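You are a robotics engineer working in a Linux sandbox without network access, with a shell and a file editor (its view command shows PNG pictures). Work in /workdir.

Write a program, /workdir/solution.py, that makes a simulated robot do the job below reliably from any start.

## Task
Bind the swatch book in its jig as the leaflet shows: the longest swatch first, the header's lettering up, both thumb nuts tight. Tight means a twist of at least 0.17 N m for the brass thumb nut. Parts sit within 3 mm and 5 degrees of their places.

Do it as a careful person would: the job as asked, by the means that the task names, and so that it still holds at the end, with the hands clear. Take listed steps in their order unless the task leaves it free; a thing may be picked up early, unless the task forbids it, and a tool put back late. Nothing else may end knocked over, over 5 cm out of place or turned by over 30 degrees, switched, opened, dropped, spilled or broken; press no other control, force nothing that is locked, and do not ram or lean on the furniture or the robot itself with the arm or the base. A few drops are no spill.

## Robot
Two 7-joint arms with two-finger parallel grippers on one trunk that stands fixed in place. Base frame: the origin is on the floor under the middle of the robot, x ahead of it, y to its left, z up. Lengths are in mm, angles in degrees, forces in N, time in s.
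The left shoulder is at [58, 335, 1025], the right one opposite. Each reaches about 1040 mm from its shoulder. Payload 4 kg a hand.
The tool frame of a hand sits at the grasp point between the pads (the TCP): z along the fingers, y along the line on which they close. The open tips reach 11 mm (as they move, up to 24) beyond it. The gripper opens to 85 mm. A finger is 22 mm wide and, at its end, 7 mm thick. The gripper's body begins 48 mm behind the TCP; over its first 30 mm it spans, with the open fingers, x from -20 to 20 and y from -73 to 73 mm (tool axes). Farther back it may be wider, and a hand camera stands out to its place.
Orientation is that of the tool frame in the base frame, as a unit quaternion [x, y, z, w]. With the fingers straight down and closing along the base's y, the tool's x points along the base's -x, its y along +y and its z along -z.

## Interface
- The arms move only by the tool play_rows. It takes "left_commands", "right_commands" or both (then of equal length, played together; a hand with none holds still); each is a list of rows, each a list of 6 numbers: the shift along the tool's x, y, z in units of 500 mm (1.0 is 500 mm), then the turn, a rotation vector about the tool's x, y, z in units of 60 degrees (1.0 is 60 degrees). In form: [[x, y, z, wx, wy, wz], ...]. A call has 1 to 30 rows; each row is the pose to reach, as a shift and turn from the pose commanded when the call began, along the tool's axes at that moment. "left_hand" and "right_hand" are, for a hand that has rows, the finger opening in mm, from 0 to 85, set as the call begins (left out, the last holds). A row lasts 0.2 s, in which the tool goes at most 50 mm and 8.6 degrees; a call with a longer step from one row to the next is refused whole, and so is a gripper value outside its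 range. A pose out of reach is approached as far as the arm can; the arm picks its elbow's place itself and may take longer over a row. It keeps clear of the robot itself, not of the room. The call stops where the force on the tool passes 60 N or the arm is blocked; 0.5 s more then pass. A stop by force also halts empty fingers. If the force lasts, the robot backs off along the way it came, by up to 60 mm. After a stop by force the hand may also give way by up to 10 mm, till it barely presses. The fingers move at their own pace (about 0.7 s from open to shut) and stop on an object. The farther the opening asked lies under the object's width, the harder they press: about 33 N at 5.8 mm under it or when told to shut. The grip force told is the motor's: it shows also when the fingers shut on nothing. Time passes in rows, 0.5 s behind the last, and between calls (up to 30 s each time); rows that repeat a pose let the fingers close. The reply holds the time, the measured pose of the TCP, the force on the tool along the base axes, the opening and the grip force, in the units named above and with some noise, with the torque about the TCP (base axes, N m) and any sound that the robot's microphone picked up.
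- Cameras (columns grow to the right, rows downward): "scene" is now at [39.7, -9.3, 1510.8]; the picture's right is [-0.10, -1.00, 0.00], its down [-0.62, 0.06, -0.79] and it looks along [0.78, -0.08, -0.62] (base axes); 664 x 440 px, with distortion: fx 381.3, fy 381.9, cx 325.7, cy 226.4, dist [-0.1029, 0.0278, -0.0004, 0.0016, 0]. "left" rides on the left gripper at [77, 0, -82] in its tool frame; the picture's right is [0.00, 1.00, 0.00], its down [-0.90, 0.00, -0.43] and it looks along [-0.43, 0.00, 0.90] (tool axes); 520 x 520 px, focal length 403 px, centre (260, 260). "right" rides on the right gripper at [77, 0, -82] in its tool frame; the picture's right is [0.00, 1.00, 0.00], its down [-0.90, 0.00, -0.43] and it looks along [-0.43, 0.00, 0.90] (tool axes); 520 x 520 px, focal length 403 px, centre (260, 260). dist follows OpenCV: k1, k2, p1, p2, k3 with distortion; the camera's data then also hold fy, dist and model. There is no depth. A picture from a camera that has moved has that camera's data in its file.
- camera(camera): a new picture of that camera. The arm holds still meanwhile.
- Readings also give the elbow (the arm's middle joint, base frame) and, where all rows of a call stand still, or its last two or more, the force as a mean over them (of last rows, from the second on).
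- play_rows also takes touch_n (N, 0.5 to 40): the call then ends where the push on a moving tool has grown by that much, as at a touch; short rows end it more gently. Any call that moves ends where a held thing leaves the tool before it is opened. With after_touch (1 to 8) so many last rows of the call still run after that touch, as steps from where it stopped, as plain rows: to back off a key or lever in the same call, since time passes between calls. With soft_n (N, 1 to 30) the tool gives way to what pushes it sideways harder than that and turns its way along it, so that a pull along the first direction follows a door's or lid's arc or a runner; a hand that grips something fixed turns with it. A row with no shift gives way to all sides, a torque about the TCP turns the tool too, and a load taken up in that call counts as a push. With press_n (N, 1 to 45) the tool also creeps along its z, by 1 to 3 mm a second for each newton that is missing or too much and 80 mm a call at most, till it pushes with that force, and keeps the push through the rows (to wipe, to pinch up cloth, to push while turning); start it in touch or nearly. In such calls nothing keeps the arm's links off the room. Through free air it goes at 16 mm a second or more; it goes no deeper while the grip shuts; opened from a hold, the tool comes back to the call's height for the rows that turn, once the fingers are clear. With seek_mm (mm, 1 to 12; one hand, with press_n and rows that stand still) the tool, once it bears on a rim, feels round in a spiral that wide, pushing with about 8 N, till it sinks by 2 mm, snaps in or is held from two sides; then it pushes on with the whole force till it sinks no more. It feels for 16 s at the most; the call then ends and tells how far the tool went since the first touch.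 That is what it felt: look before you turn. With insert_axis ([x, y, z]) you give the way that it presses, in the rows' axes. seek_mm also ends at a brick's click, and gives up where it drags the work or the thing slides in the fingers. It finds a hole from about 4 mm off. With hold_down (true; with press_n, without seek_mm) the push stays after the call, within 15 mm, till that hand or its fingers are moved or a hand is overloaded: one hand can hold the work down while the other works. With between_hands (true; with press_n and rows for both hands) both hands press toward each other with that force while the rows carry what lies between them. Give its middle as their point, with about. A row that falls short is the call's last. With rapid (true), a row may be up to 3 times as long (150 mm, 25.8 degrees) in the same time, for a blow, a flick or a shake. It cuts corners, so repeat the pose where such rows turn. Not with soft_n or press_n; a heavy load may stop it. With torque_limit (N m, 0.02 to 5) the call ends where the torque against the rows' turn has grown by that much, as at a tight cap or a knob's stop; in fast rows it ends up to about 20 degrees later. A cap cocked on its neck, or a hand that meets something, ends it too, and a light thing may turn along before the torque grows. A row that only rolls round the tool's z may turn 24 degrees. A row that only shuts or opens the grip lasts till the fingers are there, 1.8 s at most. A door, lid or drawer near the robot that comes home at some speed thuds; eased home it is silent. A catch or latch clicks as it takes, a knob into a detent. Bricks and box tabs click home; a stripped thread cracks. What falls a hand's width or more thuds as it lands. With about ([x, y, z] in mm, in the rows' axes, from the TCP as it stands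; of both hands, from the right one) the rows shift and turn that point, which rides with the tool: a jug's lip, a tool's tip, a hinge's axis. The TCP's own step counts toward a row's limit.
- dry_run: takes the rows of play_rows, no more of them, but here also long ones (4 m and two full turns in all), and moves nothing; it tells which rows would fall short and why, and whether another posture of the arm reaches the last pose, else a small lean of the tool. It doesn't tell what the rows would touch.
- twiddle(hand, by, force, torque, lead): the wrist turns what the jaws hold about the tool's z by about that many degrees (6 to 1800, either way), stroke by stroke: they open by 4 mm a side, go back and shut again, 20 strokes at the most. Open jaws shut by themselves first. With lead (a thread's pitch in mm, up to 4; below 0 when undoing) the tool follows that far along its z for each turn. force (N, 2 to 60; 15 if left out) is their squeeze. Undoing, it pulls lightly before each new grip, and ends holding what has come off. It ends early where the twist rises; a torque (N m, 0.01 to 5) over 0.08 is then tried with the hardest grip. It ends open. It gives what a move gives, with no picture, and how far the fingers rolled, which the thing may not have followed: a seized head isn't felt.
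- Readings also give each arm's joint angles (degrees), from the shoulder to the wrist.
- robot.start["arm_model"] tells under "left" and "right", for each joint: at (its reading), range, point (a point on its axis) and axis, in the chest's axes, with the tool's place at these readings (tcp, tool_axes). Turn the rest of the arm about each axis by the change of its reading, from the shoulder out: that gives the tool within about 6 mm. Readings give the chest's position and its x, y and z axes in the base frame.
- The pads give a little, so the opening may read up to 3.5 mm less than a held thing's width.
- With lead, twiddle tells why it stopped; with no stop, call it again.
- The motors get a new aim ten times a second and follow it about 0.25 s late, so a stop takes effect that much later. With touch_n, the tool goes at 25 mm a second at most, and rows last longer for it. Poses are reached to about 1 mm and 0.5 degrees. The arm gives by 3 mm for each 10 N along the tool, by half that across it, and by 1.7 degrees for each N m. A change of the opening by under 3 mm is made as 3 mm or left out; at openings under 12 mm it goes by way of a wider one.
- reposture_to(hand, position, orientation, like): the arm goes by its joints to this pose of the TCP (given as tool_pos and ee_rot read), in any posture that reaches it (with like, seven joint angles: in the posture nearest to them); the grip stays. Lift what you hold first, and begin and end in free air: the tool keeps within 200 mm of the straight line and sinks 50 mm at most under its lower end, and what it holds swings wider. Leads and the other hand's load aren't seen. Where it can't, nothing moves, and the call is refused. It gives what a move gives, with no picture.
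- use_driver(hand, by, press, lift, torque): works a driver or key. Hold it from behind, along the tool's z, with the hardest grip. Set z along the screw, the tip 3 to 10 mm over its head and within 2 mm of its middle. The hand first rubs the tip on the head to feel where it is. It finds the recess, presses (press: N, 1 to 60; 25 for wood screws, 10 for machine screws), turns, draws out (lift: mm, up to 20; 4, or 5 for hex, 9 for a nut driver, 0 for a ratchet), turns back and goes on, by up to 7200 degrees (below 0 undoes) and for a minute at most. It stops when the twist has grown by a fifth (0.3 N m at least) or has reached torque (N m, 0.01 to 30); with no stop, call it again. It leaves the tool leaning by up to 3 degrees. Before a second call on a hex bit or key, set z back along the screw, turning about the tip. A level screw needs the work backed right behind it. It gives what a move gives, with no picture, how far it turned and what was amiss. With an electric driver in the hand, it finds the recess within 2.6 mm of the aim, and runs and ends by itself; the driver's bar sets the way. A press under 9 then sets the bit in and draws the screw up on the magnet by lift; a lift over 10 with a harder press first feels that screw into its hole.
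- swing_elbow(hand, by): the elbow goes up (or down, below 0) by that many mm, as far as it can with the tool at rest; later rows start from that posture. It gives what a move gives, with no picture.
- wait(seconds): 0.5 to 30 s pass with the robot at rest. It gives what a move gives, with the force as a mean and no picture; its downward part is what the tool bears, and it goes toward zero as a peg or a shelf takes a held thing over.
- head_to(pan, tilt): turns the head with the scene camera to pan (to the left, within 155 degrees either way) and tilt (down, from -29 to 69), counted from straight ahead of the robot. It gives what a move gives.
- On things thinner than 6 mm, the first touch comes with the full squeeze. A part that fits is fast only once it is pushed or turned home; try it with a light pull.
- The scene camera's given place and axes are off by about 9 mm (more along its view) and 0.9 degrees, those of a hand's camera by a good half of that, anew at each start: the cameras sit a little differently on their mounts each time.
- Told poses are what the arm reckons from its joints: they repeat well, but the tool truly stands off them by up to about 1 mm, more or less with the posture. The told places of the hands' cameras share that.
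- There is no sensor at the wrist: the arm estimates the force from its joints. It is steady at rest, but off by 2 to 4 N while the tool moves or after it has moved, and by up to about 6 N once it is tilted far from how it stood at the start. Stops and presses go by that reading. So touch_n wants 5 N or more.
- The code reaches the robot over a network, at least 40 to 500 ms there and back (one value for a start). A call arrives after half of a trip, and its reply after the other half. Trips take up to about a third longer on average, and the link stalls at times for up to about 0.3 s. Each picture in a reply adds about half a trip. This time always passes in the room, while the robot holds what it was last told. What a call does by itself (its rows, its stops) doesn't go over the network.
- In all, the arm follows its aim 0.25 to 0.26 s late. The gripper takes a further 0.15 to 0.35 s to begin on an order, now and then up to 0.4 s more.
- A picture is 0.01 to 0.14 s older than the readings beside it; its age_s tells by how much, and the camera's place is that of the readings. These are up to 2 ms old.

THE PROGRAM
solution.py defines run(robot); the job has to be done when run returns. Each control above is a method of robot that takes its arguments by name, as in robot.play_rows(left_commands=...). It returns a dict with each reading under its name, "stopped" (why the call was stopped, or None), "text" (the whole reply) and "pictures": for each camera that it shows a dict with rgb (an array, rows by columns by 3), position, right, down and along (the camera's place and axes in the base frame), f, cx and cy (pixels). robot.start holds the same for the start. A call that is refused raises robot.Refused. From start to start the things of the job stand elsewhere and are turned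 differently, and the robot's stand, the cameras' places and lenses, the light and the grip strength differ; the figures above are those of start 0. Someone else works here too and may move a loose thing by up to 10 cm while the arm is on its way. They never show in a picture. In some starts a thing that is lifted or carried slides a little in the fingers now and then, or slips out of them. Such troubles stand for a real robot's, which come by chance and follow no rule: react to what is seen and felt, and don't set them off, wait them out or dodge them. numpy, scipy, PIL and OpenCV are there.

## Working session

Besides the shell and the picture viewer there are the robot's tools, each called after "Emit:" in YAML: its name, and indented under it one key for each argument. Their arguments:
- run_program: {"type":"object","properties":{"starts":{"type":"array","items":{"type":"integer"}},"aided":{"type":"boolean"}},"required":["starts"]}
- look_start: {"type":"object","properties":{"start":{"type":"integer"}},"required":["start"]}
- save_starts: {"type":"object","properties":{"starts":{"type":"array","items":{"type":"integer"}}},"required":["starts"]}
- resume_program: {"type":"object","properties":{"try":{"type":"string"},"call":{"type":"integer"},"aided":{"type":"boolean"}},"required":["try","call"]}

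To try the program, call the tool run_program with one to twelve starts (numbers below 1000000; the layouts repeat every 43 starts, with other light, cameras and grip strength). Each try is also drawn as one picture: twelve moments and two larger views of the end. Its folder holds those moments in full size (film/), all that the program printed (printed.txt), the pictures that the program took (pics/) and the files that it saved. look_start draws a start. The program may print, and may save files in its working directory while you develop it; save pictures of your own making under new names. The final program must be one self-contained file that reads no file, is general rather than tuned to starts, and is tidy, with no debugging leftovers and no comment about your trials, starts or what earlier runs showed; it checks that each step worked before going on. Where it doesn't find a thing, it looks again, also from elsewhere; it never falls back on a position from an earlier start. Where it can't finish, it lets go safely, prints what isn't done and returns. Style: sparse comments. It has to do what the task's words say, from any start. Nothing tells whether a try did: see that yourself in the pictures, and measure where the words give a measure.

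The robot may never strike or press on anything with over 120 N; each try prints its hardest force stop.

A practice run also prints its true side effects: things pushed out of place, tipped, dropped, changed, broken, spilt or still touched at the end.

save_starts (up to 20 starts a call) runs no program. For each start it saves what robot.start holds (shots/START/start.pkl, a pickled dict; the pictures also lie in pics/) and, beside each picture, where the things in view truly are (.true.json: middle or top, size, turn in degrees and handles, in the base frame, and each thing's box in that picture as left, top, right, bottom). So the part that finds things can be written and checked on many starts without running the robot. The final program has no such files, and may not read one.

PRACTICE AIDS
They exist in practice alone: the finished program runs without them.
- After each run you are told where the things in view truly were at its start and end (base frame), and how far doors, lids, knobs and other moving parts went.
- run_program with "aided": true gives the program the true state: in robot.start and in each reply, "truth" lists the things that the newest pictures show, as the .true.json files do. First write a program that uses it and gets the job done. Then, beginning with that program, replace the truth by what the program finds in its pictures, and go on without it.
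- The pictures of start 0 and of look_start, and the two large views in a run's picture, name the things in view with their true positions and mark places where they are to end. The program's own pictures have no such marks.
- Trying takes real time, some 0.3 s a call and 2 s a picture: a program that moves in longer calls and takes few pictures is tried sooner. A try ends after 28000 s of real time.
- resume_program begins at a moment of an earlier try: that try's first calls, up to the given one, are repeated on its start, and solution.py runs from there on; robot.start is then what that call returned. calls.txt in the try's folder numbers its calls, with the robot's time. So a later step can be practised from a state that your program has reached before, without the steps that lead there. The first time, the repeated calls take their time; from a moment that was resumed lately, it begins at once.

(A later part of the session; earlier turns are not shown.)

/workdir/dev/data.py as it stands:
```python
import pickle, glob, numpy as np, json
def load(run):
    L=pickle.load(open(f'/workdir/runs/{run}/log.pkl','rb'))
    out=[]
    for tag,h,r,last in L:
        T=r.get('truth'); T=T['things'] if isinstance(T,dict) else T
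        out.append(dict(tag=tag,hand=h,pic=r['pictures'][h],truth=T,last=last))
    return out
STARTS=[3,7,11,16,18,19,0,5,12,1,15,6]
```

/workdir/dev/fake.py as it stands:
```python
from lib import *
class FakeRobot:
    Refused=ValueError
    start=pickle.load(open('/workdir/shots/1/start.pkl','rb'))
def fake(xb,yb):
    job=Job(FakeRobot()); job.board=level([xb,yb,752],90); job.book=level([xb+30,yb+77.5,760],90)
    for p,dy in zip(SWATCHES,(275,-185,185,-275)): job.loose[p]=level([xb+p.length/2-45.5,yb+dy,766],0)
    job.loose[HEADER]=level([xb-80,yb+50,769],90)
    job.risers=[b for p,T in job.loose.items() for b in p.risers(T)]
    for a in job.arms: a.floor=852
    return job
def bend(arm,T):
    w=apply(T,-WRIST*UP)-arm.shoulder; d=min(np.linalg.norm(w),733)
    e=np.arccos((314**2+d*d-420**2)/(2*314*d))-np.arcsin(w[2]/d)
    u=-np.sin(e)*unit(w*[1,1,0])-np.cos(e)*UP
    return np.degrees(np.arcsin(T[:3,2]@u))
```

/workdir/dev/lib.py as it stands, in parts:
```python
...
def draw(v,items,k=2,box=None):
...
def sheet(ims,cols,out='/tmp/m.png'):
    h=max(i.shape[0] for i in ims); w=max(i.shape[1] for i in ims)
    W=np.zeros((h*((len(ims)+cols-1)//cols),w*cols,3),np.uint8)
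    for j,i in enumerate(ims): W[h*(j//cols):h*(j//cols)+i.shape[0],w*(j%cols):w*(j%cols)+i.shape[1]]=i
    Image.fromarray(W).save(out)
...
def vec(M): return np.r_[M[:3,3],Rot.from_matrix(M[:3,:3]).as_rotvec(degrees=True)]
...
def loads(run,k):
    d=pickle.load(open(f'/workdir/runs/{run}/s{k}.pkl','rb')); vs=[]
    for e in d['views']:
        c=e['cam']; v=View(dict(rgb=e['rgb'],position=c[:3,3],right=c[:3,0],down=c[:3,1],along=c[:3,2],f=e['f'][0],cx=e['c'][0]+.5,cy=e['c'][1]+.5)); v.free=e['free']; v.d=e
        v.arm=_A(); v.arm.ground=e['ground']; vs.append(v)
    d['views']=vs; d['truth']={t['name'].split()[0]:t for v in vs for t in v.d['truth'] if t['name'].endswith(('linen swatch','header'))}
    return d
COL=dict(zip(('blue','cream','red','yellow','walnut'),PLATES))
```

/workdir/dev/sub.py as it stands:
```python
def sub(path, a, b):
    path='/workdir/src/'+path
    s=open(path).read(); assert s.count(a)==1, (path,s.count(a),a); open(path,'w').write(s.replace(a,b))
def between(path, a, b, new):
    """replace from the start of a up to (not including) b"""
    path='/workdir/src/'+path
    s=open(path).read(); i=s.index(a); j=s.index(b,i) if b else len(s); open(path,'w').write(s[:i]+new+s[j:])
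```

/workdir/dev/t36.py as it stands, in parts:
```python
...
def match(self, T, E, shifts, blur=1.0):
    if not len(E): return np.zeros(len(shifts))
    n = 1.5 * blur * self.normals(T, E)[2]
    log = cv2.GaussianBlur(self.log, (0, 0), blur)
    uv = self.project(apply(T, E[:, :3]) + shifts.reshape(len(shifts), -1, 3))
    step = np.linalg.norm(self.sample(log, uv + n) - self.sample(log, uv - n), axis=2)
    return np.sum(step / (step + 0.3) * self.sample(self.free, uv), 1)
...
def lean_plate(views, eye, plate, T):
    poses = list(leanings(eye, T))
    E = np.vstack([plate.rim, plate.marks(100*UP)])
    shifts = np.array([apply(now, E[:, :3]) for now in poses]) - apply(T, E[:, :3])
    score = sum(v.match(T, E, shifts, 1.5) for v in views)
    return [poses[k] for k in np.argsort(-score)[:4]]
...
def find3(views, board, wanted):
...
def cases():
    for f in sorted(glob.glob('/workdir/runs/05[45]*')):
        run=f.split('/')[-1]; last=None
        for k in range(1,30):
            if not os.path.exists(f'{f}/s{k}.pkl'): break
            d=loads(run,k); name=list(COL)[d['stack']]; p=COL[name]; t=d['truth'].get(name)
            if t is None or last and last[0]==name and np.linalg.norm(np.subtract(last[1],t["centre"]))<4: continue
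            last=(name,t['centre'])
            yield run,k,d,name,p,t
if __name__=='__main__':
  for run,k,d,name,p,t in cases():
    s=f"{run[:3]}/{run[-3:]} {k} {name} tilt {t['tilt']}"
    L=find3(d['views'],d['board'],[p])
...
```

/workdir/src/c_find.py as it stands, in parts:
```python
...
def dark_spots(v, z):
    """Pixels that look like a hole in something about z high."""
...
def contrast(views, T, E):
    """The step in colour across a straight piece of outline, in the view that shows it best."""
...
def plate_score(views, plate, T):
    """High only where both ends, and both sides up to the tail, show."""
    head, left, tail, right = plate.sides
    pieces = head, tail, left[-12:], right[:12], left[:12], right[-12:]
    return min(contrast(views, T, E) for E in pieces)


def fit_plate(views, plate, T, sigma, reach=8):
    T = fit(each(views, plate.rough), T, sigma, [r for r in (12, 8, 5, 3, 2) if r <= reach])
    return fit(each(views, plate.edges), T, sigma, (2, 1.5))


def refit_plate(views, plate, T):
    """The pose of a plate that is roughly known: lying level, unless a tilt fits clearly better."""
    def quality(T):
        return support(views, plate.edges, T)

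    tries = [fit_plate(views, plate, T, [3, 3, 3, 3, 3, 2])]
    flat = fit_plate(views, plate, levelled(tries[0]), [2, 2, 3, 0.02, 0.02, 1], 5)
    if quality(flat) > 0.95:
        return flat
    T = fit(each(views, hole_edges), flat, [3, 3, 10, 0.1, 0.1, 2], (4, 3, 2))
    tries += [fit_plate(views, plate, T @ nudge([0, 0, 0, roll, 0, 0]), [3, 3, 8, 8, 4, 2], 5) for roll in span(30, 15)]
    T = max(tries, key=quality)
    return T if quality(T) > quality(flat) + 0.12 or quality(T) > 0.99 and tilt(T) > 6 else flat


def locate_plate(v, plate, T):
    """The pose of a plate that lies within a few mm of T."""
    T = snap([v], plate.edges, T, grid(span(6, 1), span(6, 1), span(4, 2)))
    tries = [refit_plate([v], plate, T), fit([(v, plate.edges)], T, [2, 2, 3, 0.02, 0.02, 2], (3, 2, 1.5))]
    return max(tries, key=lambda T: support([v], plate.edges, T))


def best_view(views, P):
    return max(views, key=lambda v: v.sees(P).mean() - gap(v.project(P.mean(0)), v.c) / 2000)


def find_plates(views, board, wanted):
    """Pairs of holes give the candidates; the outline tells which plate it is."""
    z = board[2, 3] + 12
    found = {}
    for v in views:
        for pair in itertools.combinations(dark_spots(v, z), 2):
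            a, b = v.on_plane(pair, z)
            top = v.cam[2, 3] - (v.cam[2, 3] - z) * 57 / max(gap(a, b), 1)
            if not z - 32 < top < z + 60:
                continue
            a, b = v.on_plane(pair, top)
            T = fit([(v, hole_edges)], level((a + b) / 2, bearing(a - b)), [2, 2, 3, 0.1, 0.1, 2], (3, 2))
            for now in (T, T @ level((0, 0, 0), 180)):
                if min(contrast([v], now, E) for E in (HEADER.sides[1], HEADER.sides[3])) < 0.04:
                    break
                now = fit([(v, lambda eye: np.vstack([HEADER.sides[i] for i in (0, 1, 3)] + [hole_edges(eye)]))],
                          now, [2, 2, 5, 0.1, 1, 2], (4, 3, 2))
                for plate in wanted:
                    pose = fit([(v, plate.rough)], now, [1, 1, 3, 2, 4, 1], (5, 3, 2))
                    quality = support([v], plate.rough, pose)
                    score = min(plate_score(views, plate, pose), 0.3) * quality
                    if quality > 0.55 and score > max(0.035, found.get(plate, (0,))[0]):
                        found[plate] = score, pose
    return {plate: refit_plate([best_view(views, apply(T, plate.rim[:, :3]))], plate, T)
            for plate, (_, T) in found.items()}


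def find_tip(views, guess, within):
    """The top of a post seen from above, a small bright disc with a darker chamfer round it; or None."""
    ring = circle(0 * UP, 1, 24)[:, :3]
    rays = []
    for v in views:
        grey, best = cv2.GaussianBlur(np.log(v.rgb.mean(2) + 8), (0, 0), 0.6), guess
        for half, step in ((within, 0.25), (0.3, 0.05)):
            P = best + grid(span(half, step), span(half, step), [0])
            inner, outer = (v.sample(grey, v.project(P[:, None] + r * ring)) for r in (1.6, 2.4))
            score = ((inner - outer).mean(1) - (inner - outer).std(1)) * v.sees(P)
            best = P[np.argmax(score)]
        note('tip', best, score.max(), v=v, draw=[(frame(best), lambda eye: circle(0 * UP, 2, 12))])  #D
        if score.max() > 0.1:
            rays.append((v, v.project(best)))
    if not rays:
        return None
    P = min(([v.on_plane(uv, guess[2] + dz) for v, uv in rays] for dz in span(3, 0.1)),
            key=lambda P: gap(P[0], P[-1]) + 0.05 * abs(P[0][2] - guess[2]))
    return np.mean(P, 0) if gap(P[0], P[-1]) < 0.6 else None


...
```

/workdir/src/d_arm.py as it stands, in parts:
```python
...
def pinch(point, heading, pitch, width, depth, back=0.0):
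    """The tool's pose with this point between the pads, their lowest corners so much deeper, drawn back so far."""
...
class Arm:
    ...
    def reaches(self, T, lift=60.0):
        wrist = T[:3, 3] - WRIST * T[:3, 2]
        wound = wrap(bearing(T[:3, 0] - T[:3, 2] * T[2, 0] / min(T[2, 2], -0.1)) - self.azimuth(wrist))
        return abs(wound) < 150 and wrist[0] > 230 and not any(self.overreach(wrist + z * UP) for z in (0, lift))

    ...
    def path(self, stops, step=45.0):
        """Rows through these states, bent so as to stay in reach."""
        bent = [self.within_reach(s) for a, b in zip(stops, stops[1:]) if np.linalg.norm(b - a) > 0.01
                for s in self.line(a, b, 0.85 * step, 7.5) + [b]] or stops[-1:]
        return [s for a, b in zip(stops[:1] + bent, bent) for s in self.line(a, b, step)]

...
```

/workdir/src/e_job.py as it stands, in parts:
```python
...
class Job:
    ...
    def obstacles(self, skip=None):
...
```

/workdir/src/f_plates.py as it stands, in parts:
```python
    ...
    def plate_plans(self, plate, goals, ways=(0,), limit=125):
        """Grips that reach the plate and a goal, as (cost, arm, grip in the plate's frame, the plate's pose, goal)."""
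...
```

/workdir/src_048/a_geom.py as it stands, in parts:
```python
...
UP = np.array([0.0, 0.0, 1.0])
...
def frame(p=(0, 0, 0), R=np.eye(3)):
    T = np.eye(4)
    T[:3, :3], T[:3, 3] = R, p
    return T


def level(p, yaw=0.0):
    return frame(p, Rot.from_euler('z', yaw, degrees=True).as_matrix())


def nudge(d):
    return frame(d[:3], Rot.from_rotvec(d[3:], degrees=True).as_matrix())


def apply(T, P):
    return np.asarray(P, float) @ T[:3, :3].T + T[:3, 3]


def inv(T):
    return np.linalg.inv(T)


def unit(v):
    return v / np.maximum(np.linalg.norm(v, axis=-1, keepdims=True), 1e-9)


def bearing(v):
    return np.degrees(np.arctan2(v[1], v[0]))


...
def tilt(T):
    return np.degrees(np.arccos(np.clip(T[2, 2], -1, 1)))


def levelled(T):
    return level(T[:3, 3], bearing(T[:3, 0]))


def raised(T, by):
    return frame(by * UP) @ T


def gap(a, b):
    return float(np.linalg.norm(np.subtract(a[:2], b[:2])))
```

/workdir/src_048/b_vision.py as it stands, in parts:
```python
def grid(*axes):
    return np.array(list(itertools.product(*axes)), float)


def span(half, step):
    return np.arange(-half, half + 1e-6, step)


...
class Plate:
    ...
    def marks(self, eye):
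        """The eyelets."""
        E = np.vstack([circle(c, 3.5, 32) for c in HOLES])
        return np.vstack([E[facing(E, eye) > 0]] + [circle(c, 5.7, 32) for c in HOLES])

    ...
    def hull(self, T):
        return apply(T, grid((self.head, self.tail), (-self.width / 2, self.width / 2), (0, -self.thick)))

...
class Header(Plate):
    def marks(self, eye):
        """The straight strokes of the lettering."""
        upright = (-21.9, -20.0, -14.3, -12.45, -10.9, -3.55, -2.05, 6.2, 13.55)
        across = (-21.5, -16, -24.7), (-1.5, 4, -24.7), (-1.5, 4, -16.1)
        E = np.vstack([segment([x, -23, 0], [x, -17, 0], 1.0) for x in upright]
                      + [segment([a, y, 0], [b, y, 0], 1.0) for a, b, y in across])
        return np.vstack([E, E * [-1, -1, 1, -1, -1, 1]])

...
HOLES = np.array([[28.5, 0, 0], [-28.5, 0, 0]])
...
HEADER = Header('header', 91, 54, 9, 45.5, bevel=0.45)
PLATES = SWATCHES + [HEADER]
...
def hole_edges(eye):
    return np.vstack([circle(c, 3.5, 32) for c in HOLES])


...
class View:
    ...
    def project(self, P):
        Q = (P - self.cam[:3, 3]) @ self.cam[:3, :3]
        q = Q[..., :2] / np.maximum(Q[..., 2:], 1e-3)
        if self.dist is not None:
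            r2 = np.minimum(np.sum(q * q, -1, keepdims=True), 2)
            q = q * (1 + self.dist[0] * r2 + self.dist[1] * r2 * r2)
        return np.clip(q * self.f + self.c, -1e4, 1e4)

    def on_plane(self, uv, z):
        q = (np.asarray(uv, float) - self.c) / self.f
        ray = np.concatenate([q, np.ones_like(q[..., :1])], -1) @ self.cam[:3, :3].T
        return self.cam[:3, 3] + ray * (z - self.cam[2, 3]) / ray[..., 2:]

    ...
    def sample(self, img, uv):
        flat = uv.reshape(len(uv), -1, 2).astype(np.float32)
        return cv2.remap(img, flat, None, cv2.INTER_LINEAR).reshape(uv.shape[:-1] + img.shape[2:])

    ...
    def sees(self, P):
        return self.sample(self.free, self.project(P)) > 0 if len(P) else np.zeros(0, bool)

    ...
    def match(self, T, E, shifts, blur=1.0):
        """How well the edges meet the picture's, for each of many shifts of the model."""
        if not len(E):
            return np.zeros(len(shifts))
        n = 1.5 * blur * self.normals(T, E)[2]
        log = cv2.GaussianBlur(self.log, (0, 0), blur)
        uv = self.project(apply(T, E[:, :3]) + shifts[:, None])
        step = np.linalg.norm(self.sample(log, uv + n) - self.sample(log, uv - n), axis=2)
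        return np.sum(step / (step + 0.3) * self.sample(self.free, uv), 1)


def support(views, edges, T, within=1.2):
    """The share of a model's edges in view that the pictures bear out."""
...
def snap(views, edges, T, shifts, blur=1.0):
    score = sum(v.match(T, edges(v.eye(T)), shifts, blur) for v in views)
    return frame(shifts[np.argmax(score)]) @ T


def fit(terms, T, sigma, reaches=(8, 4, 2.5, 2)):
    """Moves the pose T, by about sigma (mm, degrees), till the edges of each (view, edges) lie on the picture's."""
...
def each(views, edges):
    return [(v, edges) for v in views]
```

```bash
cd /workdir/dev && cat > t37.py <<'EOF'
from t36 import *
import pickle
def refit4(views, v0, plate, T):
    P=apply(T, plate.rim[:, :3])
    views=[v for v in views if v.sees(P).mean() > 0.3]
    best=[best_view(views,P)]
    def quality(T): return (support(best, plate.edges, T)+support(views, plate.edges, T, 2.0))/2
    starts=lean_plate(views, v0.cam[:3,3], plate, T)
    starts=[starts[0] @ nudge([0,0,0,r,0,0]) for r in span(16,8)]+[levelled(starts[0])]
    tries=[fit(each(best, plate.edges), fit(each(views, plate.edges), P, [2,2,4,4,3,1], (3,2)), SIG, (3,2,1.5)) for P in starts]
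    free=max(tries,key=quality)
    flat=fit(each(views, plate.edges), levelled(free), [2,2,3,.02,.02,1], (3,2))
    flat=fit(each(best, plate.edges), flat, [2,2,2,.02,.02,1], (3,2,1.5))
    return free, flat, quality(free), quality(flat)
C=[]
for run,k,d,name,p,t in cases():
    L=find3(d['views'],d['board'],[p])
    if p in L:
        s=f"{run[:3]}/{run[-3:]} {k} {name} tilt {t['tilt']}"
        for SIG in ([2,2,2,3,2,1],[2,2,1,1,.5,1]):
            free,flat,q1,q0=refit4(d['views'],L[p][1],p,L[p][2])
            c=apply(free,[p.head-p.length/2,0,-p.thick/2])
            s+=f" | {(c-t['centre']).round(1)} tilt {tilt(free):.1f} q {q1:.2f} flat {q0:.2f} top {p.hull(free)[:,2].max()-t['foot_top_z'][1]:.1f}"+(' <<<' if abs(tilt(free)-t['tilt'])>3 else '')
        print(s)
EOF
time python t37.py
```

```text
054/860 1 blue tilt 2 | [0.1 0.  0.3] tilt 1.4 q 1.00 flat 0.99 top 0.2 | [0.1 0.  0.2] tilt 0.7 q 1.00 flat 0.99 top -0.3
054/861 1 blue tilt 0 | [0.5 0.4 0.1] tilt 1.3 q 0.93 flat 0.93 top 1.1 | [0.5 0.4 0. ] tilt 2.9 q 0.93 flat 0.93 top 2.3
054/862 1 blue tilt 7 | [ 0.2 -0.1 -0. ] tilt 8.0 q 0.92 flat 0.79 top 0.4 | [ 0.4 -0.1  0.6] tilt 3.6 q 0.94 flat 0.77 top -1.2 <<<
054/862 2 cream tilt 16 | [-1.8 -0.2  0.5] tilt 16.0 q 0.98 flat 0.52 top 0.4 | [-2.  -0.3  0.8] tilt 17.2 q 0.98 flat 0.54 top 2.7
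054/862 3 red tilt 28 | [-1.9 -0.3  1.3] tilt 29.1 q 0.93 flat 0.80 top 3.1 | [-1.9 -0.2  1.8] tilt 29.3 q 0.92 flat 0.82 top 4.5
054/863 1 blue tilt 0 | [ 0.1  0.  -0.2] tilt 0.7 q 1.00 flat 1.00 top 0.7 | [ 0.1 -0.  -0.2] tilt 2.5 q 1.00 flat 1.00 top 1.3
054/863 2 cream tilt 0 | [-1.   0.5  3.1] tilt 3.4 q 0.90 flat 0.95 top 8.0 <<< | [-1.2  0.5  4. ] tilt 3.9 q 0.91 flat 0.95 top 9.7 <<<
054/863 3 red tilt 24 | [-1.  -0.  -0.4] tilt 25.3 q 0.96 flat 0.88 top -0.1 | [-1.   0.  -0.1] tilt 25.7 q 0.98 flat 0.88 top 0.5
054/864 1 blue tilt 0 | [-1.5  1.1  0. ] tilt 0.7 q 0.99 flat 0.99 top 1.4 | [-1.6  1.1 -0.1] tilt 1.4 q 1.00 flat 0.99 top 1.3
054/864 2 cream tilt 17 | [-1.8  0.5 -1.5] tilt 16.6 q 0.91 flat 0.78 top -2.7 | [-1.7  0.5 -1.3] tilt 15.0 q 0.93 flat 0.79 top -2.7
054/865 1 blue tilt 13 | [-0.   0.1 -0.7] tilt 14.1 q 0.97 flat 0.85 top -0.2 | [ 0.   0.1 -0.9] tilt 13.2 q 0.97 flat 0.84 top -0.8
054/865 3 cream tilt 22 | [-0.   0.4 -0.7] tilt 23.7 q 0.96 flat 0.76 top 0.0 | [-0.   0.4 -0.7] tilt 23.3 q 0.96 flat 0.77 top -0.2
054/866 1 blue tilt 1 | [1.3 0.2 1.1] tilt 2.2 q 1.00 flat 0.99 top 2.3 | [1.1 0.2 1. ] tilt 2.8 q 1.00 flat 0.99 top 1.9
054/866 3 cream tilt 18 | [0.8 0.2 0.9] tilt 17.4 q 0.94 flat 0.75 top 1.0 | [0.8 0.3 1.2] tilt 19.1 q 0.94 flat 0.75 top 2.0
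054/867 1 blue tilt 13 | [-0.1  0.4  0.3] tilt 13.9 q 0.99 flat 0.74 top -0.2 | [-0.1  0.4  0.3] tilt 13.5 q 0.99 flat 0.74 top -0.4
054/867 2 cream tilt 18 | [ 0.2  0.3 -0.3] tilt 17.2 q 0.96 flat 0.76 top -0.9 | [ 0.1  0.2 -0. ] tilt 17.9 q 0.97 flat 0.82 top -0.7
054/868 1 blue tilt 6 | [-0.1  0.1 -0.4] tilt 2.8 q 0.99 flat 0.99 top -1.9 <<< | [-0.2  0.1 -0.2] tilt 2.6 q 0.99 flat 0.99 top -1.2 <<<
054/869 1 blue tilt 6 | [-1.2  0.2  0.1] tilt 6.4 q 0.99 flat 0.86 top -0.3 | [-1.2  0.1  0.3] tilt 7.6 q 0.99 flat 0.86 top 0.7
054/869 2 cream tilt 9 | [-1.1  0.3  0.1] tilt 11.8 q 0.99 flat 0.89 top 0.7 | [-1.1  0.3  0.3] tilt 11.3 q 0.99 flat 0.89 top 0.6
054/870 1 blue tilt 7 | [-0.3 -1.6  0. ] tilt 6.5 q 1.00 flat 0.88 top 0.7 | [-0.3 -1.6 -0.2] tilt 7.0 q 1.00 flat 0.88 top 0.4
054/870 2 cream tilt 0 | [-0.5 -0.6  0.5] tilt 0.9 q 0.95 flat 0.95 top 1.0 | [-0.5 -0.6  0.5] tilt 0.8 q 0.95 flat 0.95 top 0.9
054/871 1 blue tilt 0 | [0.3 0.7 0.5] tilt 0.4 q 0.99 flat 0.98 top 1.1 | [0.2 0.7 0.4] tilt 0.2 q 0.99 flat 0.98 top 0.8
054/871 2 cream tilt 4 | [ 0.   0.5 -0.1] tilt 3.3 q 0.97 flat 0.85 top -0.4 | [-0.1  0.6  0.1] tilt 3.7 q 0.98 flat 0.85 top 0.5
054/871 3 red tilt 15 | [-0.6  0.9  0.3] tilt 16.2 q 0.97 flat 0.65 top 1.1 | [-0.7  1.   0.5] tilt 17.6 q 0.97 flat 0.68 top 1.8
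054/871 4 yellow tilt 32 | [-0.7 -0.3 -0. ] tilt 33.8 q 0.97 flat 0.75 top 0.7 | [-0.7 -0.2  0.5] tilt 34.3 q 0.97 flat 0.74 top 1.4
055/860 1 blue tilt 2 | [-0.1  0.1 -0. ] tilt 1.7 q 0.99 flat 0.99 top -0.3 | [-0.1  0.1  0.1] tilt 2.0 q 1.00 flat 0.99 top -0.3
055/860 4 blue tilt 2 | [-0.4  0.2 -0. ] tilt 1.7 q 1.00 flat 0.99 top -0.3 | [-0.4  0.1  0.1] tilt 1.4 q 1.00 flat 0.99 top -0.6
055/860 5 cream tilt 0 | [ 0.6 -0.8  0.2] tilt 0.7 q 0.95 flat 0.96 top 1.3 | [ 0.4 -0.6 -0.1] tilt 1.9 q 0.95 flat 0.96 top 1.0
055/860 6 cream tilt 9 | [ 0.2 -0.8 -0.3] tilt 8.5 q 0.97 flat 0.73 top -0.5 | [ 0.1 -0.8 -0.4] tilt 9.7 q 0.97 flat 0.74 top 0.4
055/860 7 red tilt 0 | [ 0.1 -0.  -0.1] tilt 1.0 q 1.00 flat 0.99 top 0.8 | [ 0.1 -0.  -0.1] tilt 0.8 q 1.00 flat 0.99 top 0.7
055/860 8 yellow tilt 12 | [ 0.1 -0.7 -1.7] tilt 11.2 q 0.96 flat 0.84 top -1.7 | [-0.1 -0.8 -0.8] tilt 11.8 q 0.96 flat 0.81 top 0.4
055/860 9 walnut tilt 0 | [-1.2 -1.4  2.7] tilt 1.8 q 0.69 flat 0.70 top 3.6 | [-1.2 -1.3  2.9] tilt 1.5 q 0.70 flat 0.70 top 3.8
055/860 10 walnut tilt 37 | [ 0.7  0.6 -1.4] tilt 38.6 q 0.92 flat 0.54 top -0.8 | [ 0.6  0.5 -0.8] tilt 38.3 q 0.92 flat 0.53 top -0.6
055/860 11 walnut tilt 15 | [-0.4  0.3 -0.4] tilt 14.4 q 0.94 flat 0.80 top -1.1 | [-0.3  0.2  0.1] tilt 14.7 q 0.94 flat 0.80 top -0.5
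055/860 12 walnut tilt 9 | [ 0.1  0.3 -1. ] tilt 8.7 q 0.94 flat 0.85 top -1.2 | [-0.   0.2 -0.1] tilt 7.8 q 0.93 flat 0.81 top 0.4
055/860 13 walnut tilt 9 | [-0.2 -0.2 -2.1] tilt 6.1 q 0.94 flat 0.88 top -2.7 | [-0.  -0.4 -1.5] tilt 4.8 q 0.93 flat 0.88 top -2.6 <<<
055/860 16 walnut tilt 5 | [-0.6  0.5 -0.6] tilt 6.6 q 0.93 flat 0.84 top 1.2 | [-0.7  0.4 -0.1] tilt 5.7 q 0.93 flat 0.84 top 1.6
055/861 1 blue tilt 0 | [-0.3  0.5  0.3] tilt 0.5 q 1.00 flat 1.00 top 1.2 | [-0.4  0.4  0.2] tilt 0.3 q 1.00 flat 1.00 top 0.9
055/861 2 cream tilt 0 | [-0.4  0.1  0.3] tilt 0.3 q 0.93 flat 0.92 top 0.9 | [-0.5  0.1  0.6] tilt 0.6 q 0.93 flat 0.92 top 1.5
055/861 3 red tilt 16 | [-0.  -0.5 -0.7] tilt 17.2 q 0.97 flat 0.65 top 0.9 | [-0.1 -0.5 -0.9] tilt 16.8 q 0.97 flat 0.65 top 0.2
055/861 5 yellow tilt 34 | [-0.5 -0.2 -0.7] tilt 35.4 q 0.99 flat 0.68 top -0.6 | [-0.6 -0.1 -0.3] tilt 35.9 q 0.99 flat 0.68 top 0.2
055/861 7 yellow tilt 30 | [-0.5  0.3 -0.1] tilt 31.4 q 0.95 flat 0.72 top 0.6 | [-0.5  0.4  0.1] tilt 31.6 q 0.95 flat 0.72 top 0.9
055/861 10 yellow tilt 15 | [-0.6 -0.  -0.1] tilt 14.4 q 0.90 flat 0.80 top -0.1 | [-0.6  0.   0.2] tilt 14.9 q 0.90 flat 0.80 top 0.2
055/861 14 yellow tilt 9 | [-0.6  0.5  0.4] tilt 11.5 q 0.97 flat 0.90 top 1.4 | [-0.6  0.5  0.7] tilt 11.5 q 0.97 flat 0.89 top 1.5
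055/861 15 yellow tilt 0 | [-1.  -0.3 -0.5] tilt 1.3 q 0.95 flat 0.96 top 0.4 | [-0.9 -0.3 -0.3] tilt 0.7 q 0.96 flat 0.96 top 0.5
055/861 16 walnut tilt 11 | [-0.2  0.2  0.5] tilt 12.0 q 0.95 flat 0.80 top 0.6 | [-0.3  0.4  1.4] tilt 13.5 q 0.93 flat 0.80 top 2.1
055/861 18 walnut tilt 6 | [-0.6  0.3 -1.9] tilt 7.9 q 0.94 flat 0.85 top -0.2 | [-0.8 -0.2 -0.3] tilt 6.1 q 0.98 flat 0.85 top -0.4
055/862 1 blue tilt 0 | [ 0.3 -0.9  0.4] tilt 0.8 q 0.94 flat 0.95 top 0.8 | [ 0.3 -0.9  0.5] tilt 0.9 q 0.95 flat 0.95 top 1.0
055/862 2 cream tilt 16 | [-0.9  0.1  0.1] tilt 15.9 q 0.98 flat 0.52 top 0.4 | [-0.9  0.1 -0.1] tilt 15.9 q 0.99 flat 0.52 top -0.1
055/862 6 red tilt 34 | [-1.3  0.6 -0.4] tilt 34.6 q 0.92 flat 0.75 top 0.7 | [-1.3  0.6 -0.4] tilt 34.8 q 0.92 flat 0.74 top 0.7
055/862 8 red tilt 27 | [-1.9  1.  -0.5] tilt 28.1 q 0.93 flat 0.79 top -0.3 | [-1.8  1.  -0.3] tilt 27.7 q 0.93 flat 0.79 top -0.5
055/862 9 red tilt 24 | [-1.5  0.9  0.1] tilt 25.4 q 0.95 flat 0.83 top 0.3 | [-1.5  0.9  0.1] tilt 25.1 q 0.94 flat 0.83 top 0.1
055/862 10 yellow tilt 10 | [-0.9  0.1  0.2] tilt 13.0 q 0.97 flat 0.80 top 1.3 | [-0.9  0.1  0.3] tilt 12.6 q 0.97 flat 0.80 top 1.4
055/862 11 walnut tilt 0 | [-5.6 -1.6 16.2] tilt 1.3 q 0.71 flat 0.70 top 16.8 | [-5.4 -1.3 15. ] tilt 0.7 q 0.73 flat 0.71 top 14.9
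055/863 1 blue tilt 0 | [-0.4  0.3  0.5] tilt 1.2 q 1.00 flat 1.00 top 1.7 | [-0.4  0.2  0.4] tilt 0.6 q 1.00 flat 1.00 top 1.3
055/863 3 cream tilt 0 | [-0.6  0.7 -0.8] tilt 1.2 q 0.96 flat 0.96 top -0.1 | [-0.6  0.7 -1. ] tilt 1.0 q 0.96 flat 0.96 top -0.2
055/863 4 red tilt 24 | [-0.4 -0.3 -0.5] tilt 24.2 q 0.97 flat 0.86 top 0.6 | [-0.5 -0.3 -0.5] tilt 24.5 q 0.97 flat 0.86 top 0.7
055/863 7 red tilt 9 | [-0.8  0.2 -0.1] tilt 10.5 q 0.92 flat 0.83 top -0.1 | [-0.8  0.2 -0.1] tilt 10.2 q 0.93 flat 0.83 top -0.2
055/863 11 red tilt 0 | [-0.2  0.2 -0.4] tilt 0.6 q 0.91 flat 0.86 top 0.3 | [-0.2  0.2 -0.3] tilt 2.0 q 0.92 flat 0.86 top 0.8
055/863 12 red tilt 0 | [-1.  -0.  -0.7] tilt 0.3 q 0.93 flat 0.92 top -0.4 | [-1.   0.  -0.6] tilt 0.3 q 0.93 flat 0.92 top -0.3
055/864 1 blue tilt 0 | [-1.8  0.3 -0. ] tilt 0.6 q 0.95 flat 0.98 top 1.2 | [-1.8  0.4 -0.2] tilt 0.5 q 0.99 flat 0.98 top 0.8
055/864 2 cream tilt 18 | [-1.1  0.3 -1. ] tilt 18.3 q 0.85 flat 0.74 top -0.6 | [-0.7  0.3 -0.9] tilt 14.3 q 0.87 flat 0.76 top -2.6 <<<
055/864 6 cream tilt 18 | [-1.2  0.9 -1.4] tilt 16.0 q 0.90 flat 0.75 top -1.7 | [-1.5  0.8 -1.2] tilt 20.0 q 0.86 flat 0.73 top -0.2
055/865 1 blue tilt 13 | [0.6 1.  0.4] tilt 15.3 q 0.96 flat 0.91 top 1.9 | [0.5 1.  0.3] tilt 16.4 q 0.96 flat 0.91 top 2.5 <<<
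055/865 2 cream tilt 25 | [-1.1  0.5 -0. ] tilt 27.6 q 0.87 flat 0.84 top -0.4 | [-1.6  0.5  1.1] tilt 10.5 q 0.87 flat 0.84 top -6.5 <<<
055/865 4 cream tilt 19 | [0.1 0.1 1.1] tilt 21.6 q 0.96 flat 0.75 top 3.5 | [0.1 0.1 0.4] tilt 21.3 q 0.97 flat 0.74 top 1.7
055/865 5 red tilt 2 | [-1.2  0.7 -1.2] tilt 6.0 q 0.94 flat 0.92 top 0.7 <<< | [-1.3  0.6 -1.4] tilt 2.7 q 0.97 flat 0.92 top -0.3
055/865 6 yellow tilt 0 | [ 0.3 -0.3  0.2] tilt 0.6 q 0.89 flat 0.89 top 0.8 | [ 0.4 -0.4  0.2] tilt 0.5 q 0.89 flat 0.89 top 0.8
055/865 7 walnut tilt 37 | [-0.9  0.2 -0.9] tilt 38.8 q 0.94 flat 0.46 top 0.9 | [-1.3  0.1 -1.1] tilt 36.8 q 0.92 flat 0.46 top -0.1
055/865 8 walnut tilt 0 | [ 0.5  0.7 -0.1] tilt 1.2 q 0.95 flat 0.95 top 0.1 | [0.5 0.6 0.1] tilt 1.1 q 0.96 flat 0.95 top 0.6
055/865 9 walnut tilt 0 | [ 0.3  0.2 -0.2] tilt 2.4 q 0.94 flat 0.94 top 1.4 | [ 0.3  0.2 -0.5] tilt 3.6 q 0.94 flat 0.94 top 1.9 <<<
real	2m24.663s
user	2m23.593s
sys	0m6.588s
```

```bash
cd /workdir/dev && cp -r ../src ../src_055 && python - <<'EOF'
from sub import *
sub('b_vision.py','''        """How well the edges meet the picture's, for each of many shifts of the model."""''','''        """How well the edges meet the picture's, for each of many shifts of the model or of its single points."""''')
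sub('b_vision.py','uv = self.project(apply(T, E[:, :3]) + shifts[:, None])\n        step = np.linalg.norm(self.sample(log','uv = self.project(apply(T, E[:, :3]) + shifts.reshape(len(shifts), -1, 3))\n        step = np.linalg.norm(self.sample(log')
between('c_find.py','def refit_plate','def find_tip','''def locate_plate(v, plate, T):
    """The pose of a plate that lies within a few mm of T."""
    T = snap([v], plate.edges, T, grid(span(6, 1), span(6, 1), span(4, 2)))
    lean = min(0.02 + tilt(T) / 3, 3)
    sigma = [2, 2, 3, lean, lean, 2]
    tries = [fit_plate([v], plate, T, sigma), fit([(v, plate.edges)], T, sigma, (3, 2, 1.5))]
    return max(tries, key=lambda T: support([v], plate.edges, T))


def leanings(eye, T):
    """Poses of a plate in which the eye sees its holes where they are in T."""
    a, b = unit(apply(T, HOLES) - eye)
    for ratio, roll in grid(1 + span(0.1, 0.005), span(50, 5)):
        x = a - ratio * b
        R = Rot.from_euler('ZYX', [bearing(x), -np.degrees(np.arcsin(unit(x)[2])), roll], degrees=True)
        yield frame(eye + (a + ratio * b) * HOLES[0, 0] / np.linalg.norm(x), R.as_matrix())


def pose_plate(views, plate, eye, T):
    """The pose of a plate whose holes the eye sees as in T: lying level, unless a tilt fits clearly better."""
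    def quality(T):
        return support([best], plate.edges, T) + support(views, plate.edges, T, 2.0)

    def refined(T, lean):
        for seen in (views, [best]):
            T = fit(each(seen, plate.edges), T, [2, 2, 3, lean, lean, 1], (3, 2, 1.5))
        return T

    E = np.vstack([plate.rim, plate.marks(100 * UP)])
    P = apply(T, E[:, :3])
    best = max(views, key=lambda v: v.sees(P).mean() - gap(v.project(P.mean(0)), v.c) / 2000)
    views = [v for v in views if v is best or v.sees(P).mean() > 0.3]
    poses = list(leanings(eye, T))
    shifts = np.array([apply(pose, E[:, :3]) - P for pose in poses])
    start = poses[np.argmax(sum(v.match(T, E, shifts, 1.5) for v in views))]
    free = max((refined(start @ nudge([0, 0, 0, roll, 0, 0]), 3) for roll in span(16, 8)), key=quality)
    flat = max(refined(levelled(free), 0.02), locate_plate(best, plate, levelled(T)), key=quality)
    return free if quality(free) > quality(flat) + 0.08 and tilt(free) > 3 else flat


def find_plates(views, board, wanted):
    """Pairs of holes give the candidates; the outline tells which plate it is."""
    z = board[2, 3] + 12
    found = {}
    for v in views:
        for pair in itertools.combinations(dark_spots(v, z), 2):
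            a, b = v.on_plane(pair, z)
            top = v.cam[2, 3] - (v.cam[2, 3] - z) * 57 / max(gap(a, b), 1)
            if not z - 32 < top < z + 60:
                continue
            a, b = v.on_plane(pair, top)
            T = fit([(v, hole_edges)], level((a + b) / 2, bearing(a - b)), [2, 2, 3, 0.1, 0.1, 2], (3, 2))
            for start in (T, T @ level((0, 0, 0), 180)):
                if min(contrast([v], start, E) for E in (HEADER.sides[1], HEADER.sides[3])) < 0.04:
                    break
                now = fit([(v, lambda eye: np.vstack([HEADER.sides[i] for i in (0, 1, 3)] + [hole_edges(eye)]))],
                          start, [2, 2, 5, 0.1, 1, 2], (4, 3, 2))
                for plate in wanted:
                    pose = fit([(v, plate.rough)], now, [1, 1, 3, 2, 4, 1], (5, 3, 2))
                    quality = support([v], plate.rough, pose)
                    score = min(plate_score(views, plate, pose), 0.3) * quality
                    if quality > 0.55 and score > max(0.035, found.get(plate, (0,))[0]):
                        found[plate] = score, v.cam[:3, 3], start
    return {plate: pose_plate(views, plate, eye, T) for plate, (_, eye, T) in found.items()}


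''')
EOF
cat > t38.py <<'EOF'
from lib import *
import os,pickle
def cases():
    for f in sorted(glob.glob('/workdir/runs/05[45]*')):
        run=f.split('/')[-1]; last=None
        for k in range(1,30):
            if not os.path.exists(f'{f}/s{k}.pkl'): break
            d=loads(run,k); name=list(COL)[d['stack']]; p=COL[name]; t=d['truth'].get(name)
            if t is None or last and last[0]==name and np.linalg.norm(np.subtract(last[1],t["centre"]))<4: continue
            last=(name,t['centre'])
            yield run,k,d,name,p,t
if __name__=='__main__':
  out=[]; n=0
  for run,k,d,name,p,t in cases():
    L=find_plates(d['views'],d['board'],PLATES[d['stack']:])
    out.append(dict(run=run,k=k,name=name,truth=d['truth'],loose={q.length:T for q,T in L.items()},**{x:d[x] for x in ('board','book','risers','nuts','stack')}))
    for nm,q in list(COL.items())[d['stack']:]:
        t=d['truth'].get(nm)
        if t is None: continue
        if q not in L: print(run,k,nm,'missing',t['tilt'],'(main)' if q is p else ''); continue
        T=L[q]; c=apply(T,[q.head-q.length/2,0,-q.thick/2])-t['centre']; n+=1
        if abs(c).max()>2.2 or abs(tilt(T)-t['tilt'])>3: print(run,k,nm,c.round(1),round(tilt(T)),t['tilt'],'(main)' if q is p else '')
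  print(n); pickle.dump(out,open('drops.pkl','wb'))
EOF
time python t38.py
```

```text
054_start860 1 red missing 0 
054_start860 1 walnut missing 0 
054_start862 1 red missing 0 
054_start862 2 walnut [-2.2 -0.2 -1.7] 0 0 
054_start862 3 walnut [-2.3 -0.7 -1.1] 0 0 
054_start864 1 red missing 0 
054_start864 1 walnut [-2.4  0.3 -1.8] 0 0 
054_start864 2 walnut [-2.   0.2 -2.9] 0 0 
054_start866 1 red missing 0 
054_start866 1 walnut missing 0 
054_start868 1 blue [-0.2  0.   0. ] 0 6 (main)
054_start870 1 red missing 0 
054_start871 1 red missing 0 
055_start860 1 red missing 0 
055_start860 4 red missing 0 
055_start861 1 red missing 0 
055_start861 4 yellow missing 43 (main)
055_start861 14 yellow [-0.6  0.5  0.6] 12 9 (main)
055_start861 18 walnut [-0.5  0.6 -2.6] 8 6 (main)
055_start862 1 red missing 0 
055_start862 2 walnut [-2.2  0.  -2.1] 0 0 
055_start862 8 walnut [-2.3  0.1 -1.5] 0 0 
055_start862 9 walnut [-2.3 -0.2 -1.8] 0 0 
055_start862 10 yellow [-0.9  0.1  0.3] 13 10 (main)
055_start863 1 red missing 0 
055_start864 1 red missing 0 
055_start864 1 walnut [-2.3 -0.3 -2.3] 0 0 
055_start864 6 walnut [-2.5  0.1 -2.1] 0 0 
055_start865 2 cream [-1.8  0.6  1.1] 0 25 (main)
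055_start865 5 walnut [89.4 87.2  8.8] 0 0 
223
real	3m44.838s
user	3m46.272s
sys	0m8.047s
```

```bash
cd /workdir/dev && grep -n "def pose_plate\|def leanings\|def refit_plate\|def best_view" ../src/*.py; cat > t39.py <<'EOF'
from lib import *
ims=[]
for run,k,nm in (('865',5,'walnut'),('865',2,'cream')):
    d=loads('055_start'+run,k); p=COL[nm]; t=d['truth'][nm]
    L=find_plates(d['views'],d['board'],PLATES[d['stack']:])
    for c in (apply(L[p],[p.head-p.length/2,0,0]), np.array(t['centre'],float)):
        vs=sorted(d['views'],key=lambda v: gap(v.project(c),v.c))[:2]
        for v in vs: ims.append(draw(v,[(L[p],p.edges,(0,255,0))],2,(v.project(c),125)))
    print(t, vec(L[p]))
sheet(ims[:6],3)
EOF
python t39.py
```

```text
../src/c_find.py:102:def leanings(eye, T):
../src/c_find.py:111:def pose_plate(views, plate, eye, T):
{'name': 'walnut header', 'centre': [670.0, -30.0, 764.0], 'size': [91.0, 54.0, 9.0], 'yaw': -90.0, 'tilt': 0, 'foot_top_z': [760.0, 769.0]} [759.37  57.2  777.31  -0.    -0.    59.03]
{'name': 'cream linen swatch', 'centre': [749.0, -66.0, 767.0], 'size': [190.0, 54.0, 6.0], 'yaw': -89.0, 'tilt': 25, 'foot_top_z': [752.0, 783.0]} [745.88 -15.95 771.06  -0.     0.    91.52]
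```

View /tmp/m.png

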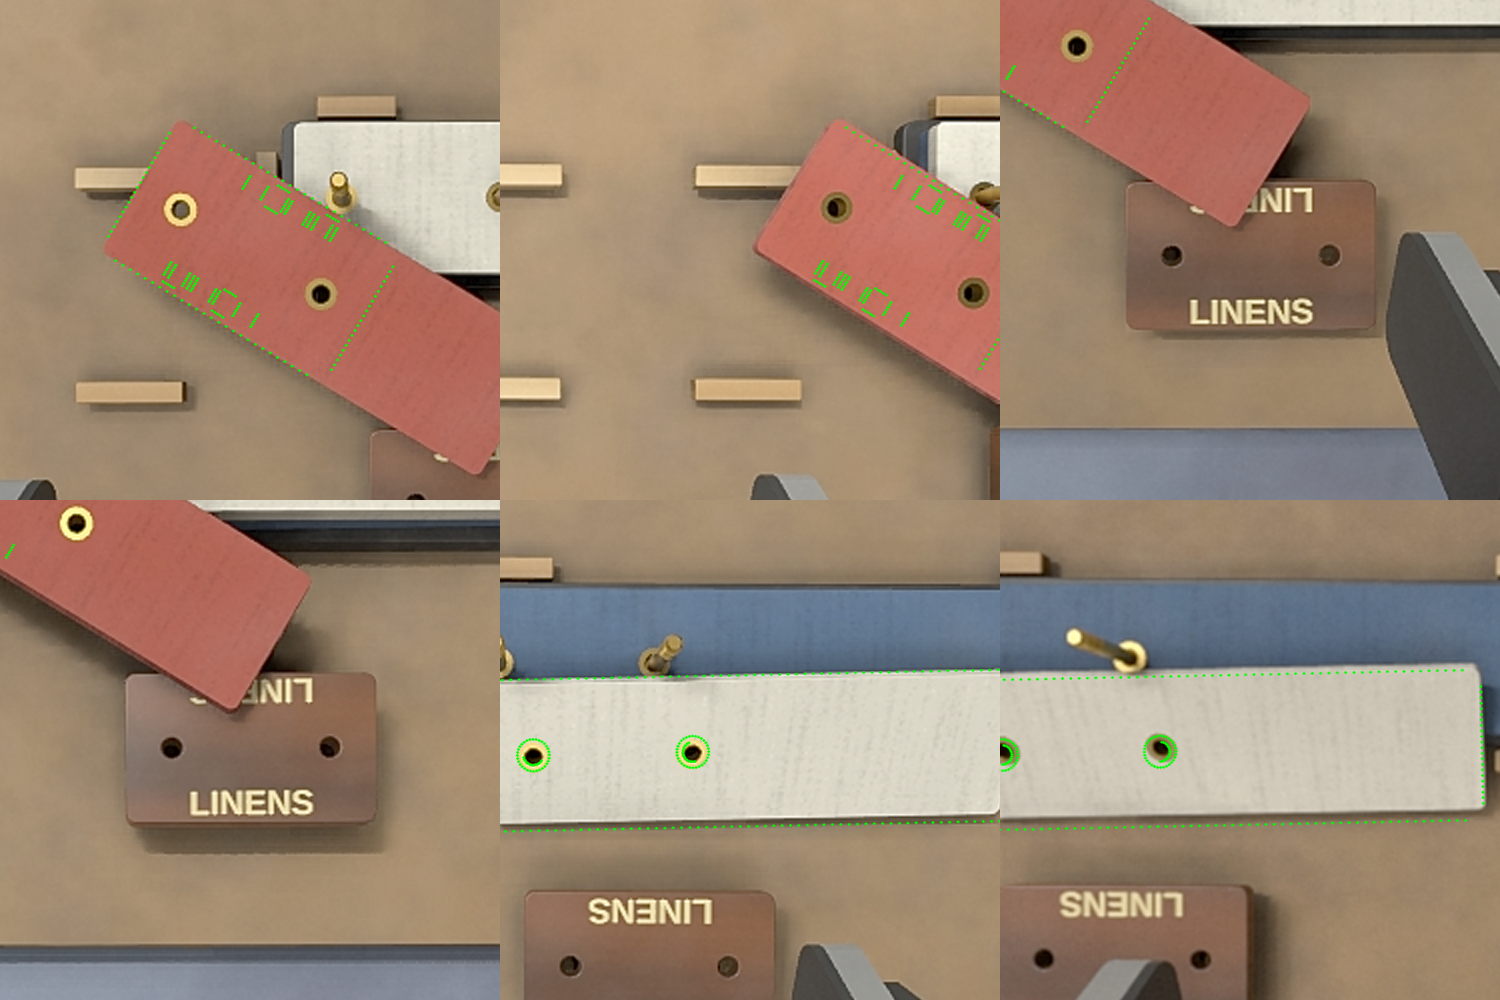

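```bash
cd /workdir/dev && python - <<'EOF'
from sub import *
sub('c_find.py','quality(flat) + 0.08 and','quality(flat) + 0.04 and')
sub('c_find.py','''    z = board[2, 3] + 12
    found = {}
''','''    z = board[2, 3] + 12
    candidates, found = [], {}
''')
sub('c_find.py','''                    if quality > 0.55 and score > max(0.035, found.get(plate, (0,))[0]):
                        found[plate] = score, v.cam[:3, 3], start
    return {plate: pose_plate(views, plate, eye, T) for plate, (_, eye, T) in found.items()}
''','''                    if quality > 0.55 and score > 0.035:
                        candidates.append((score, plate, v.cam[:3, 3], start))
    for _, plate, eye, T in sorted(candidates, key=lambda c: -c[0]):
        if plate not in found and all(gap(T[:3, 3], other[:3, 3]) > 15 for other in found.values()):
            found[plate] = pose_plate(views, plate, eye, T)
    return found
''')
EOF
time python t38.py | grep -v "red missing 0\|walnut missing 0"
```

```text
054_start862 2 walnut [-2.2 -0.2 -1.7] 0 0 
054_start862 3 walnut [-1.9 -0.3  0.9] 3 0 
054_start864 1 walnut [-2.4  0.3 -1.8] 0 0 
054_start864 2 walnut [-2.   0.2 -2.9] 0 0 
054_start868 1 blue [-0.2  0.   0. ] 0 6 (main)
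054_start869 1 yellow [-1.4  0.6 -0.4] 7 0 
055_start861 4 yellow missing 43 (main)
055_start861 14 yellow [-0.6  0.5  0.6] 12 9 (main)
055_start861 18 walnut [-0.5  0.6 -2.6] 8 6 (main)
055_start862 2 walnut [-2.2  0.  -2.1] 0 0 
055_start862 8 walnut [-2.3  0.1 -1.5] 0 0 
055_start862 9 walnut [-2.3 -0.2 -1.8] 0 0 
055_start862 10 yellow [-0.9  0.1  0.3] 13 10 (main)
055_start864 1 walnut [-2.3 -0.3 -2.3] 0 0 
055_start864 6 walnut [-2.5  0.1 -2.1] 0 0 
222
real	3m49.690s
user	3m55.634s
sys	0m4.464s
```

```bash
cd /workdir/dev && python - <<'EOF'
from sub import *
sub('c_find.py','    return free if quality(free) > quality(flat) + 0.04 and tilt(free) > 3 else flat','    return free if (quality(free) - quality(flat)) * tilt(free) > 0.8 else flat')
EOF
cat > t40.py <<'EOF'
from fake import *
import time
def shallow_grips(self, plate, opening=62):
    T, boxes, grips = self.loose[plate], self.obstacles(plate), []
    sag = np.degrees(np.arcsin(T[2, 1]))
    for s, way, pitch in itertools.product(range(15, plate.length - 14, 10), (0, 180), range(0, 41, 10)):
        best=None
        for roll, side in grid(np.unique(np.round(-sag*np.array([0,.25,.5,.75,1])/4)*4), (0,-1.5,1.5)):
            for bite in (1.5, 2.5, 3.5, 5):
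                depth = bite + plate.width / 2 * abs(np.sin(np.radians(roll)))
                grip = nudge([plate.head - s, side, 0, roll, 0, 0]) @ pinch(0 * UP, way, pitch, plate.width, depth)
                if not any(arm.reaches(T @ grip) for arm in self.arms): break
                room=min(self.room(raised(T @ grip,z), opening, plate.width, boxes) for z in (0,))
                if room < 0.3: break
                if best is None or bite>best[0]: best=(bite,s,way,pitch,roll,side,round(room,1))
        if best: grips.append(best)
    return grips
for d in pickle.load(open('drops.pkl','rb')):
    p=COL[d['name']]; L={q:d['loose'][q.length] for q in PLATES if q.length in d['loose']}
    if p not in L: continue
    job=Job(FakeRobot()); job.board,job.book,job.risers,job.nuts=d['board'],d['book'],d['risers'],d['nuts']; job.stack=PLATES[:d['stack']]
    job.last_seen=dict(fake(*job.board[:2,3]).loose); job.loose=L; job.last_seen.update(L)
    for a in job.arms: a.floor=852
    if gap(L[p][:3,3],job.book[:3,3])<5: continue
    if job.plate_plans(p,[L[p]],(0,180),p.length): continue
    t0=time.time(); G=shallow_grips(job,p)
    G.sort(key=lambda g:(-g[0],abs(g[1]-p.length/2)+g[3]))
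    print(d['run'][:3],d['run'][-3:],d['k'],d['name'],vec(inv(job.book)@L[p]).round(0),len(G),np.array(G[:1]),f'{time.time()-t0:.0f}s')
EOF
time python t40.py
```

```text
054 861 1 blue [-6. 31.  6.  0.  0.  1.] 142 [[  5.  115.    0.    0.   -0.    0.    1.5]] 5s
054 862 3 red [-15.  46.  12. -29.  -1.  -0.] 33 [[  5.  115.    0.    0.    8.   -1.5   1.4]] 7s
054 863 3 red [-31.  50.   8. -25.   0.  -0.] 36 [[  3.5 105.    0.    0.    0.   -1.5   5.3]] 6s
054 864 2 cream [-10.  48.   5. -17.   0.  -1.] 61 [[  3.5 115.  180.   10.    0.    0.    2.9]] 9s
054 865 1 blue [-10.  46.   4. -13.  -0.  -0.] 103 [[  5.  115.  180.   10.    0.    0.    1.5]] 8s
054 866 3 cream [-11.  45.   6. -19.  -0.   0.] 64 [[  3.5 115.  180.   10.    0.    0.    2.9]] 6s
054 868 1 blue [-2. 31.  6. -0.  0. -1.] 61 [[  5.  115.  180.   20.    0.    0.    0.9]] 3s
054 869 2 cream [-22.  57.   1. -12.   0.   1.] 70 [[  1.5 105.  180.   10.    0.    0.    0.6]] 5s
054 870 2 cream [-11.  43.  12.   0.   0.  -0.] 144 [[ 5.  95.   0.   0.  -0.   0.   1.1]] 4s
054 871 4 yellow [-49.  48.  12. -34.  -0.   1.] 28 [[  3.5 105.    0.   10.    8.   -1.5   1. ]] 3s
055 860 10 walnut [ 59.  51.  14. -38.   5. -15.] 56 [[ 5.  35.   0.   0.  28.  -1.5  2.5]] 4s
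055 860 11 walnut [ 60.  52.   7. -13.   3. -28.] 21 [[  5.   65.  180.   10.    0.    1.5   0.5]] 3s
055 860 12 walnut [ 55.  56.   4.  -8.   2. -36.] 21 [[  5.   55.  180.   10.    0.    1.5   0.6]] 3s
055 861 5 yellow [-36.  46.  12. -36.   0.  -0.] 14 [[ 1.5 95.   0.   0.   8.  -1.5  2.2]] 2s
055 861 7 yellow [-37.  51.  10. -31.  -0.   2.] 15 [[  1.5  85.  180.   10.    0.   -1.5   1.9]] 3s
055 861 10 yellow [-40.  54.   5. -16.   0.   2.] 0 [] 3s
055 861 14 yellow [-42.  55.   2. -12.   0.   3.] 0 [] 3s
055 861 16 walnut [-45.  73.   5.  11.   1.  -0.] 67 [[ 5.  45.   0.   0.  -8.   1.5  0.6]] 5s
055 862 6 red [-21.  38.  12. -35.   0.   0.] 96 [[ 3.5 75.   0.   0.   8.  -1.5  2. ]] 6s
055 862 8 red [-25.  44.  10. -28.  -0.   3.] 56 [[  5.  105.    0.   10.    8.   -1.5   0.4]] 8s
055 863 4 red [-29.  51.   8. -24.   0.   0.] 38 [[  3.5  95.  180.   10.    0.   -1.5   0.4]] 5s
055 863 7 red [-33.  57.   2. -11.  -0.   2.] 0 [] 4s
055 863 11 red [-41.  61.  -3.  -0.   0.   1.] 0 [] 1s
055 863 12 red [-52.  63.  -3.  -0.   0.  -2.] 0 [] 1s
055 864 6 cream [-15.  48.   5. -17.  -0.   2.] 75 [[  3.5 105.  180.   10.    0.   -1.5   1.2]] 8s
055 865 1 blue [-11.  47.   5. -16.   0.  -0.] 94 [[  5.  115.  180.   10.    4.   -1.5   1.5]] 10s
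055 865 2 cream [-13.  35.  10. -27.  -0.   1.] 153 [[ 5.  95.   0.   0.   8.  -1.5  5.7]] 11s
055 865 7 walnut [-60.  55.  15. -39.  -2.   3.] 70 [[  5.   25.  180.   10.    8.   -1.5   0.4]] 2s
real	4m6.975s
user	4m5.441s
sys	0m1.542s
```

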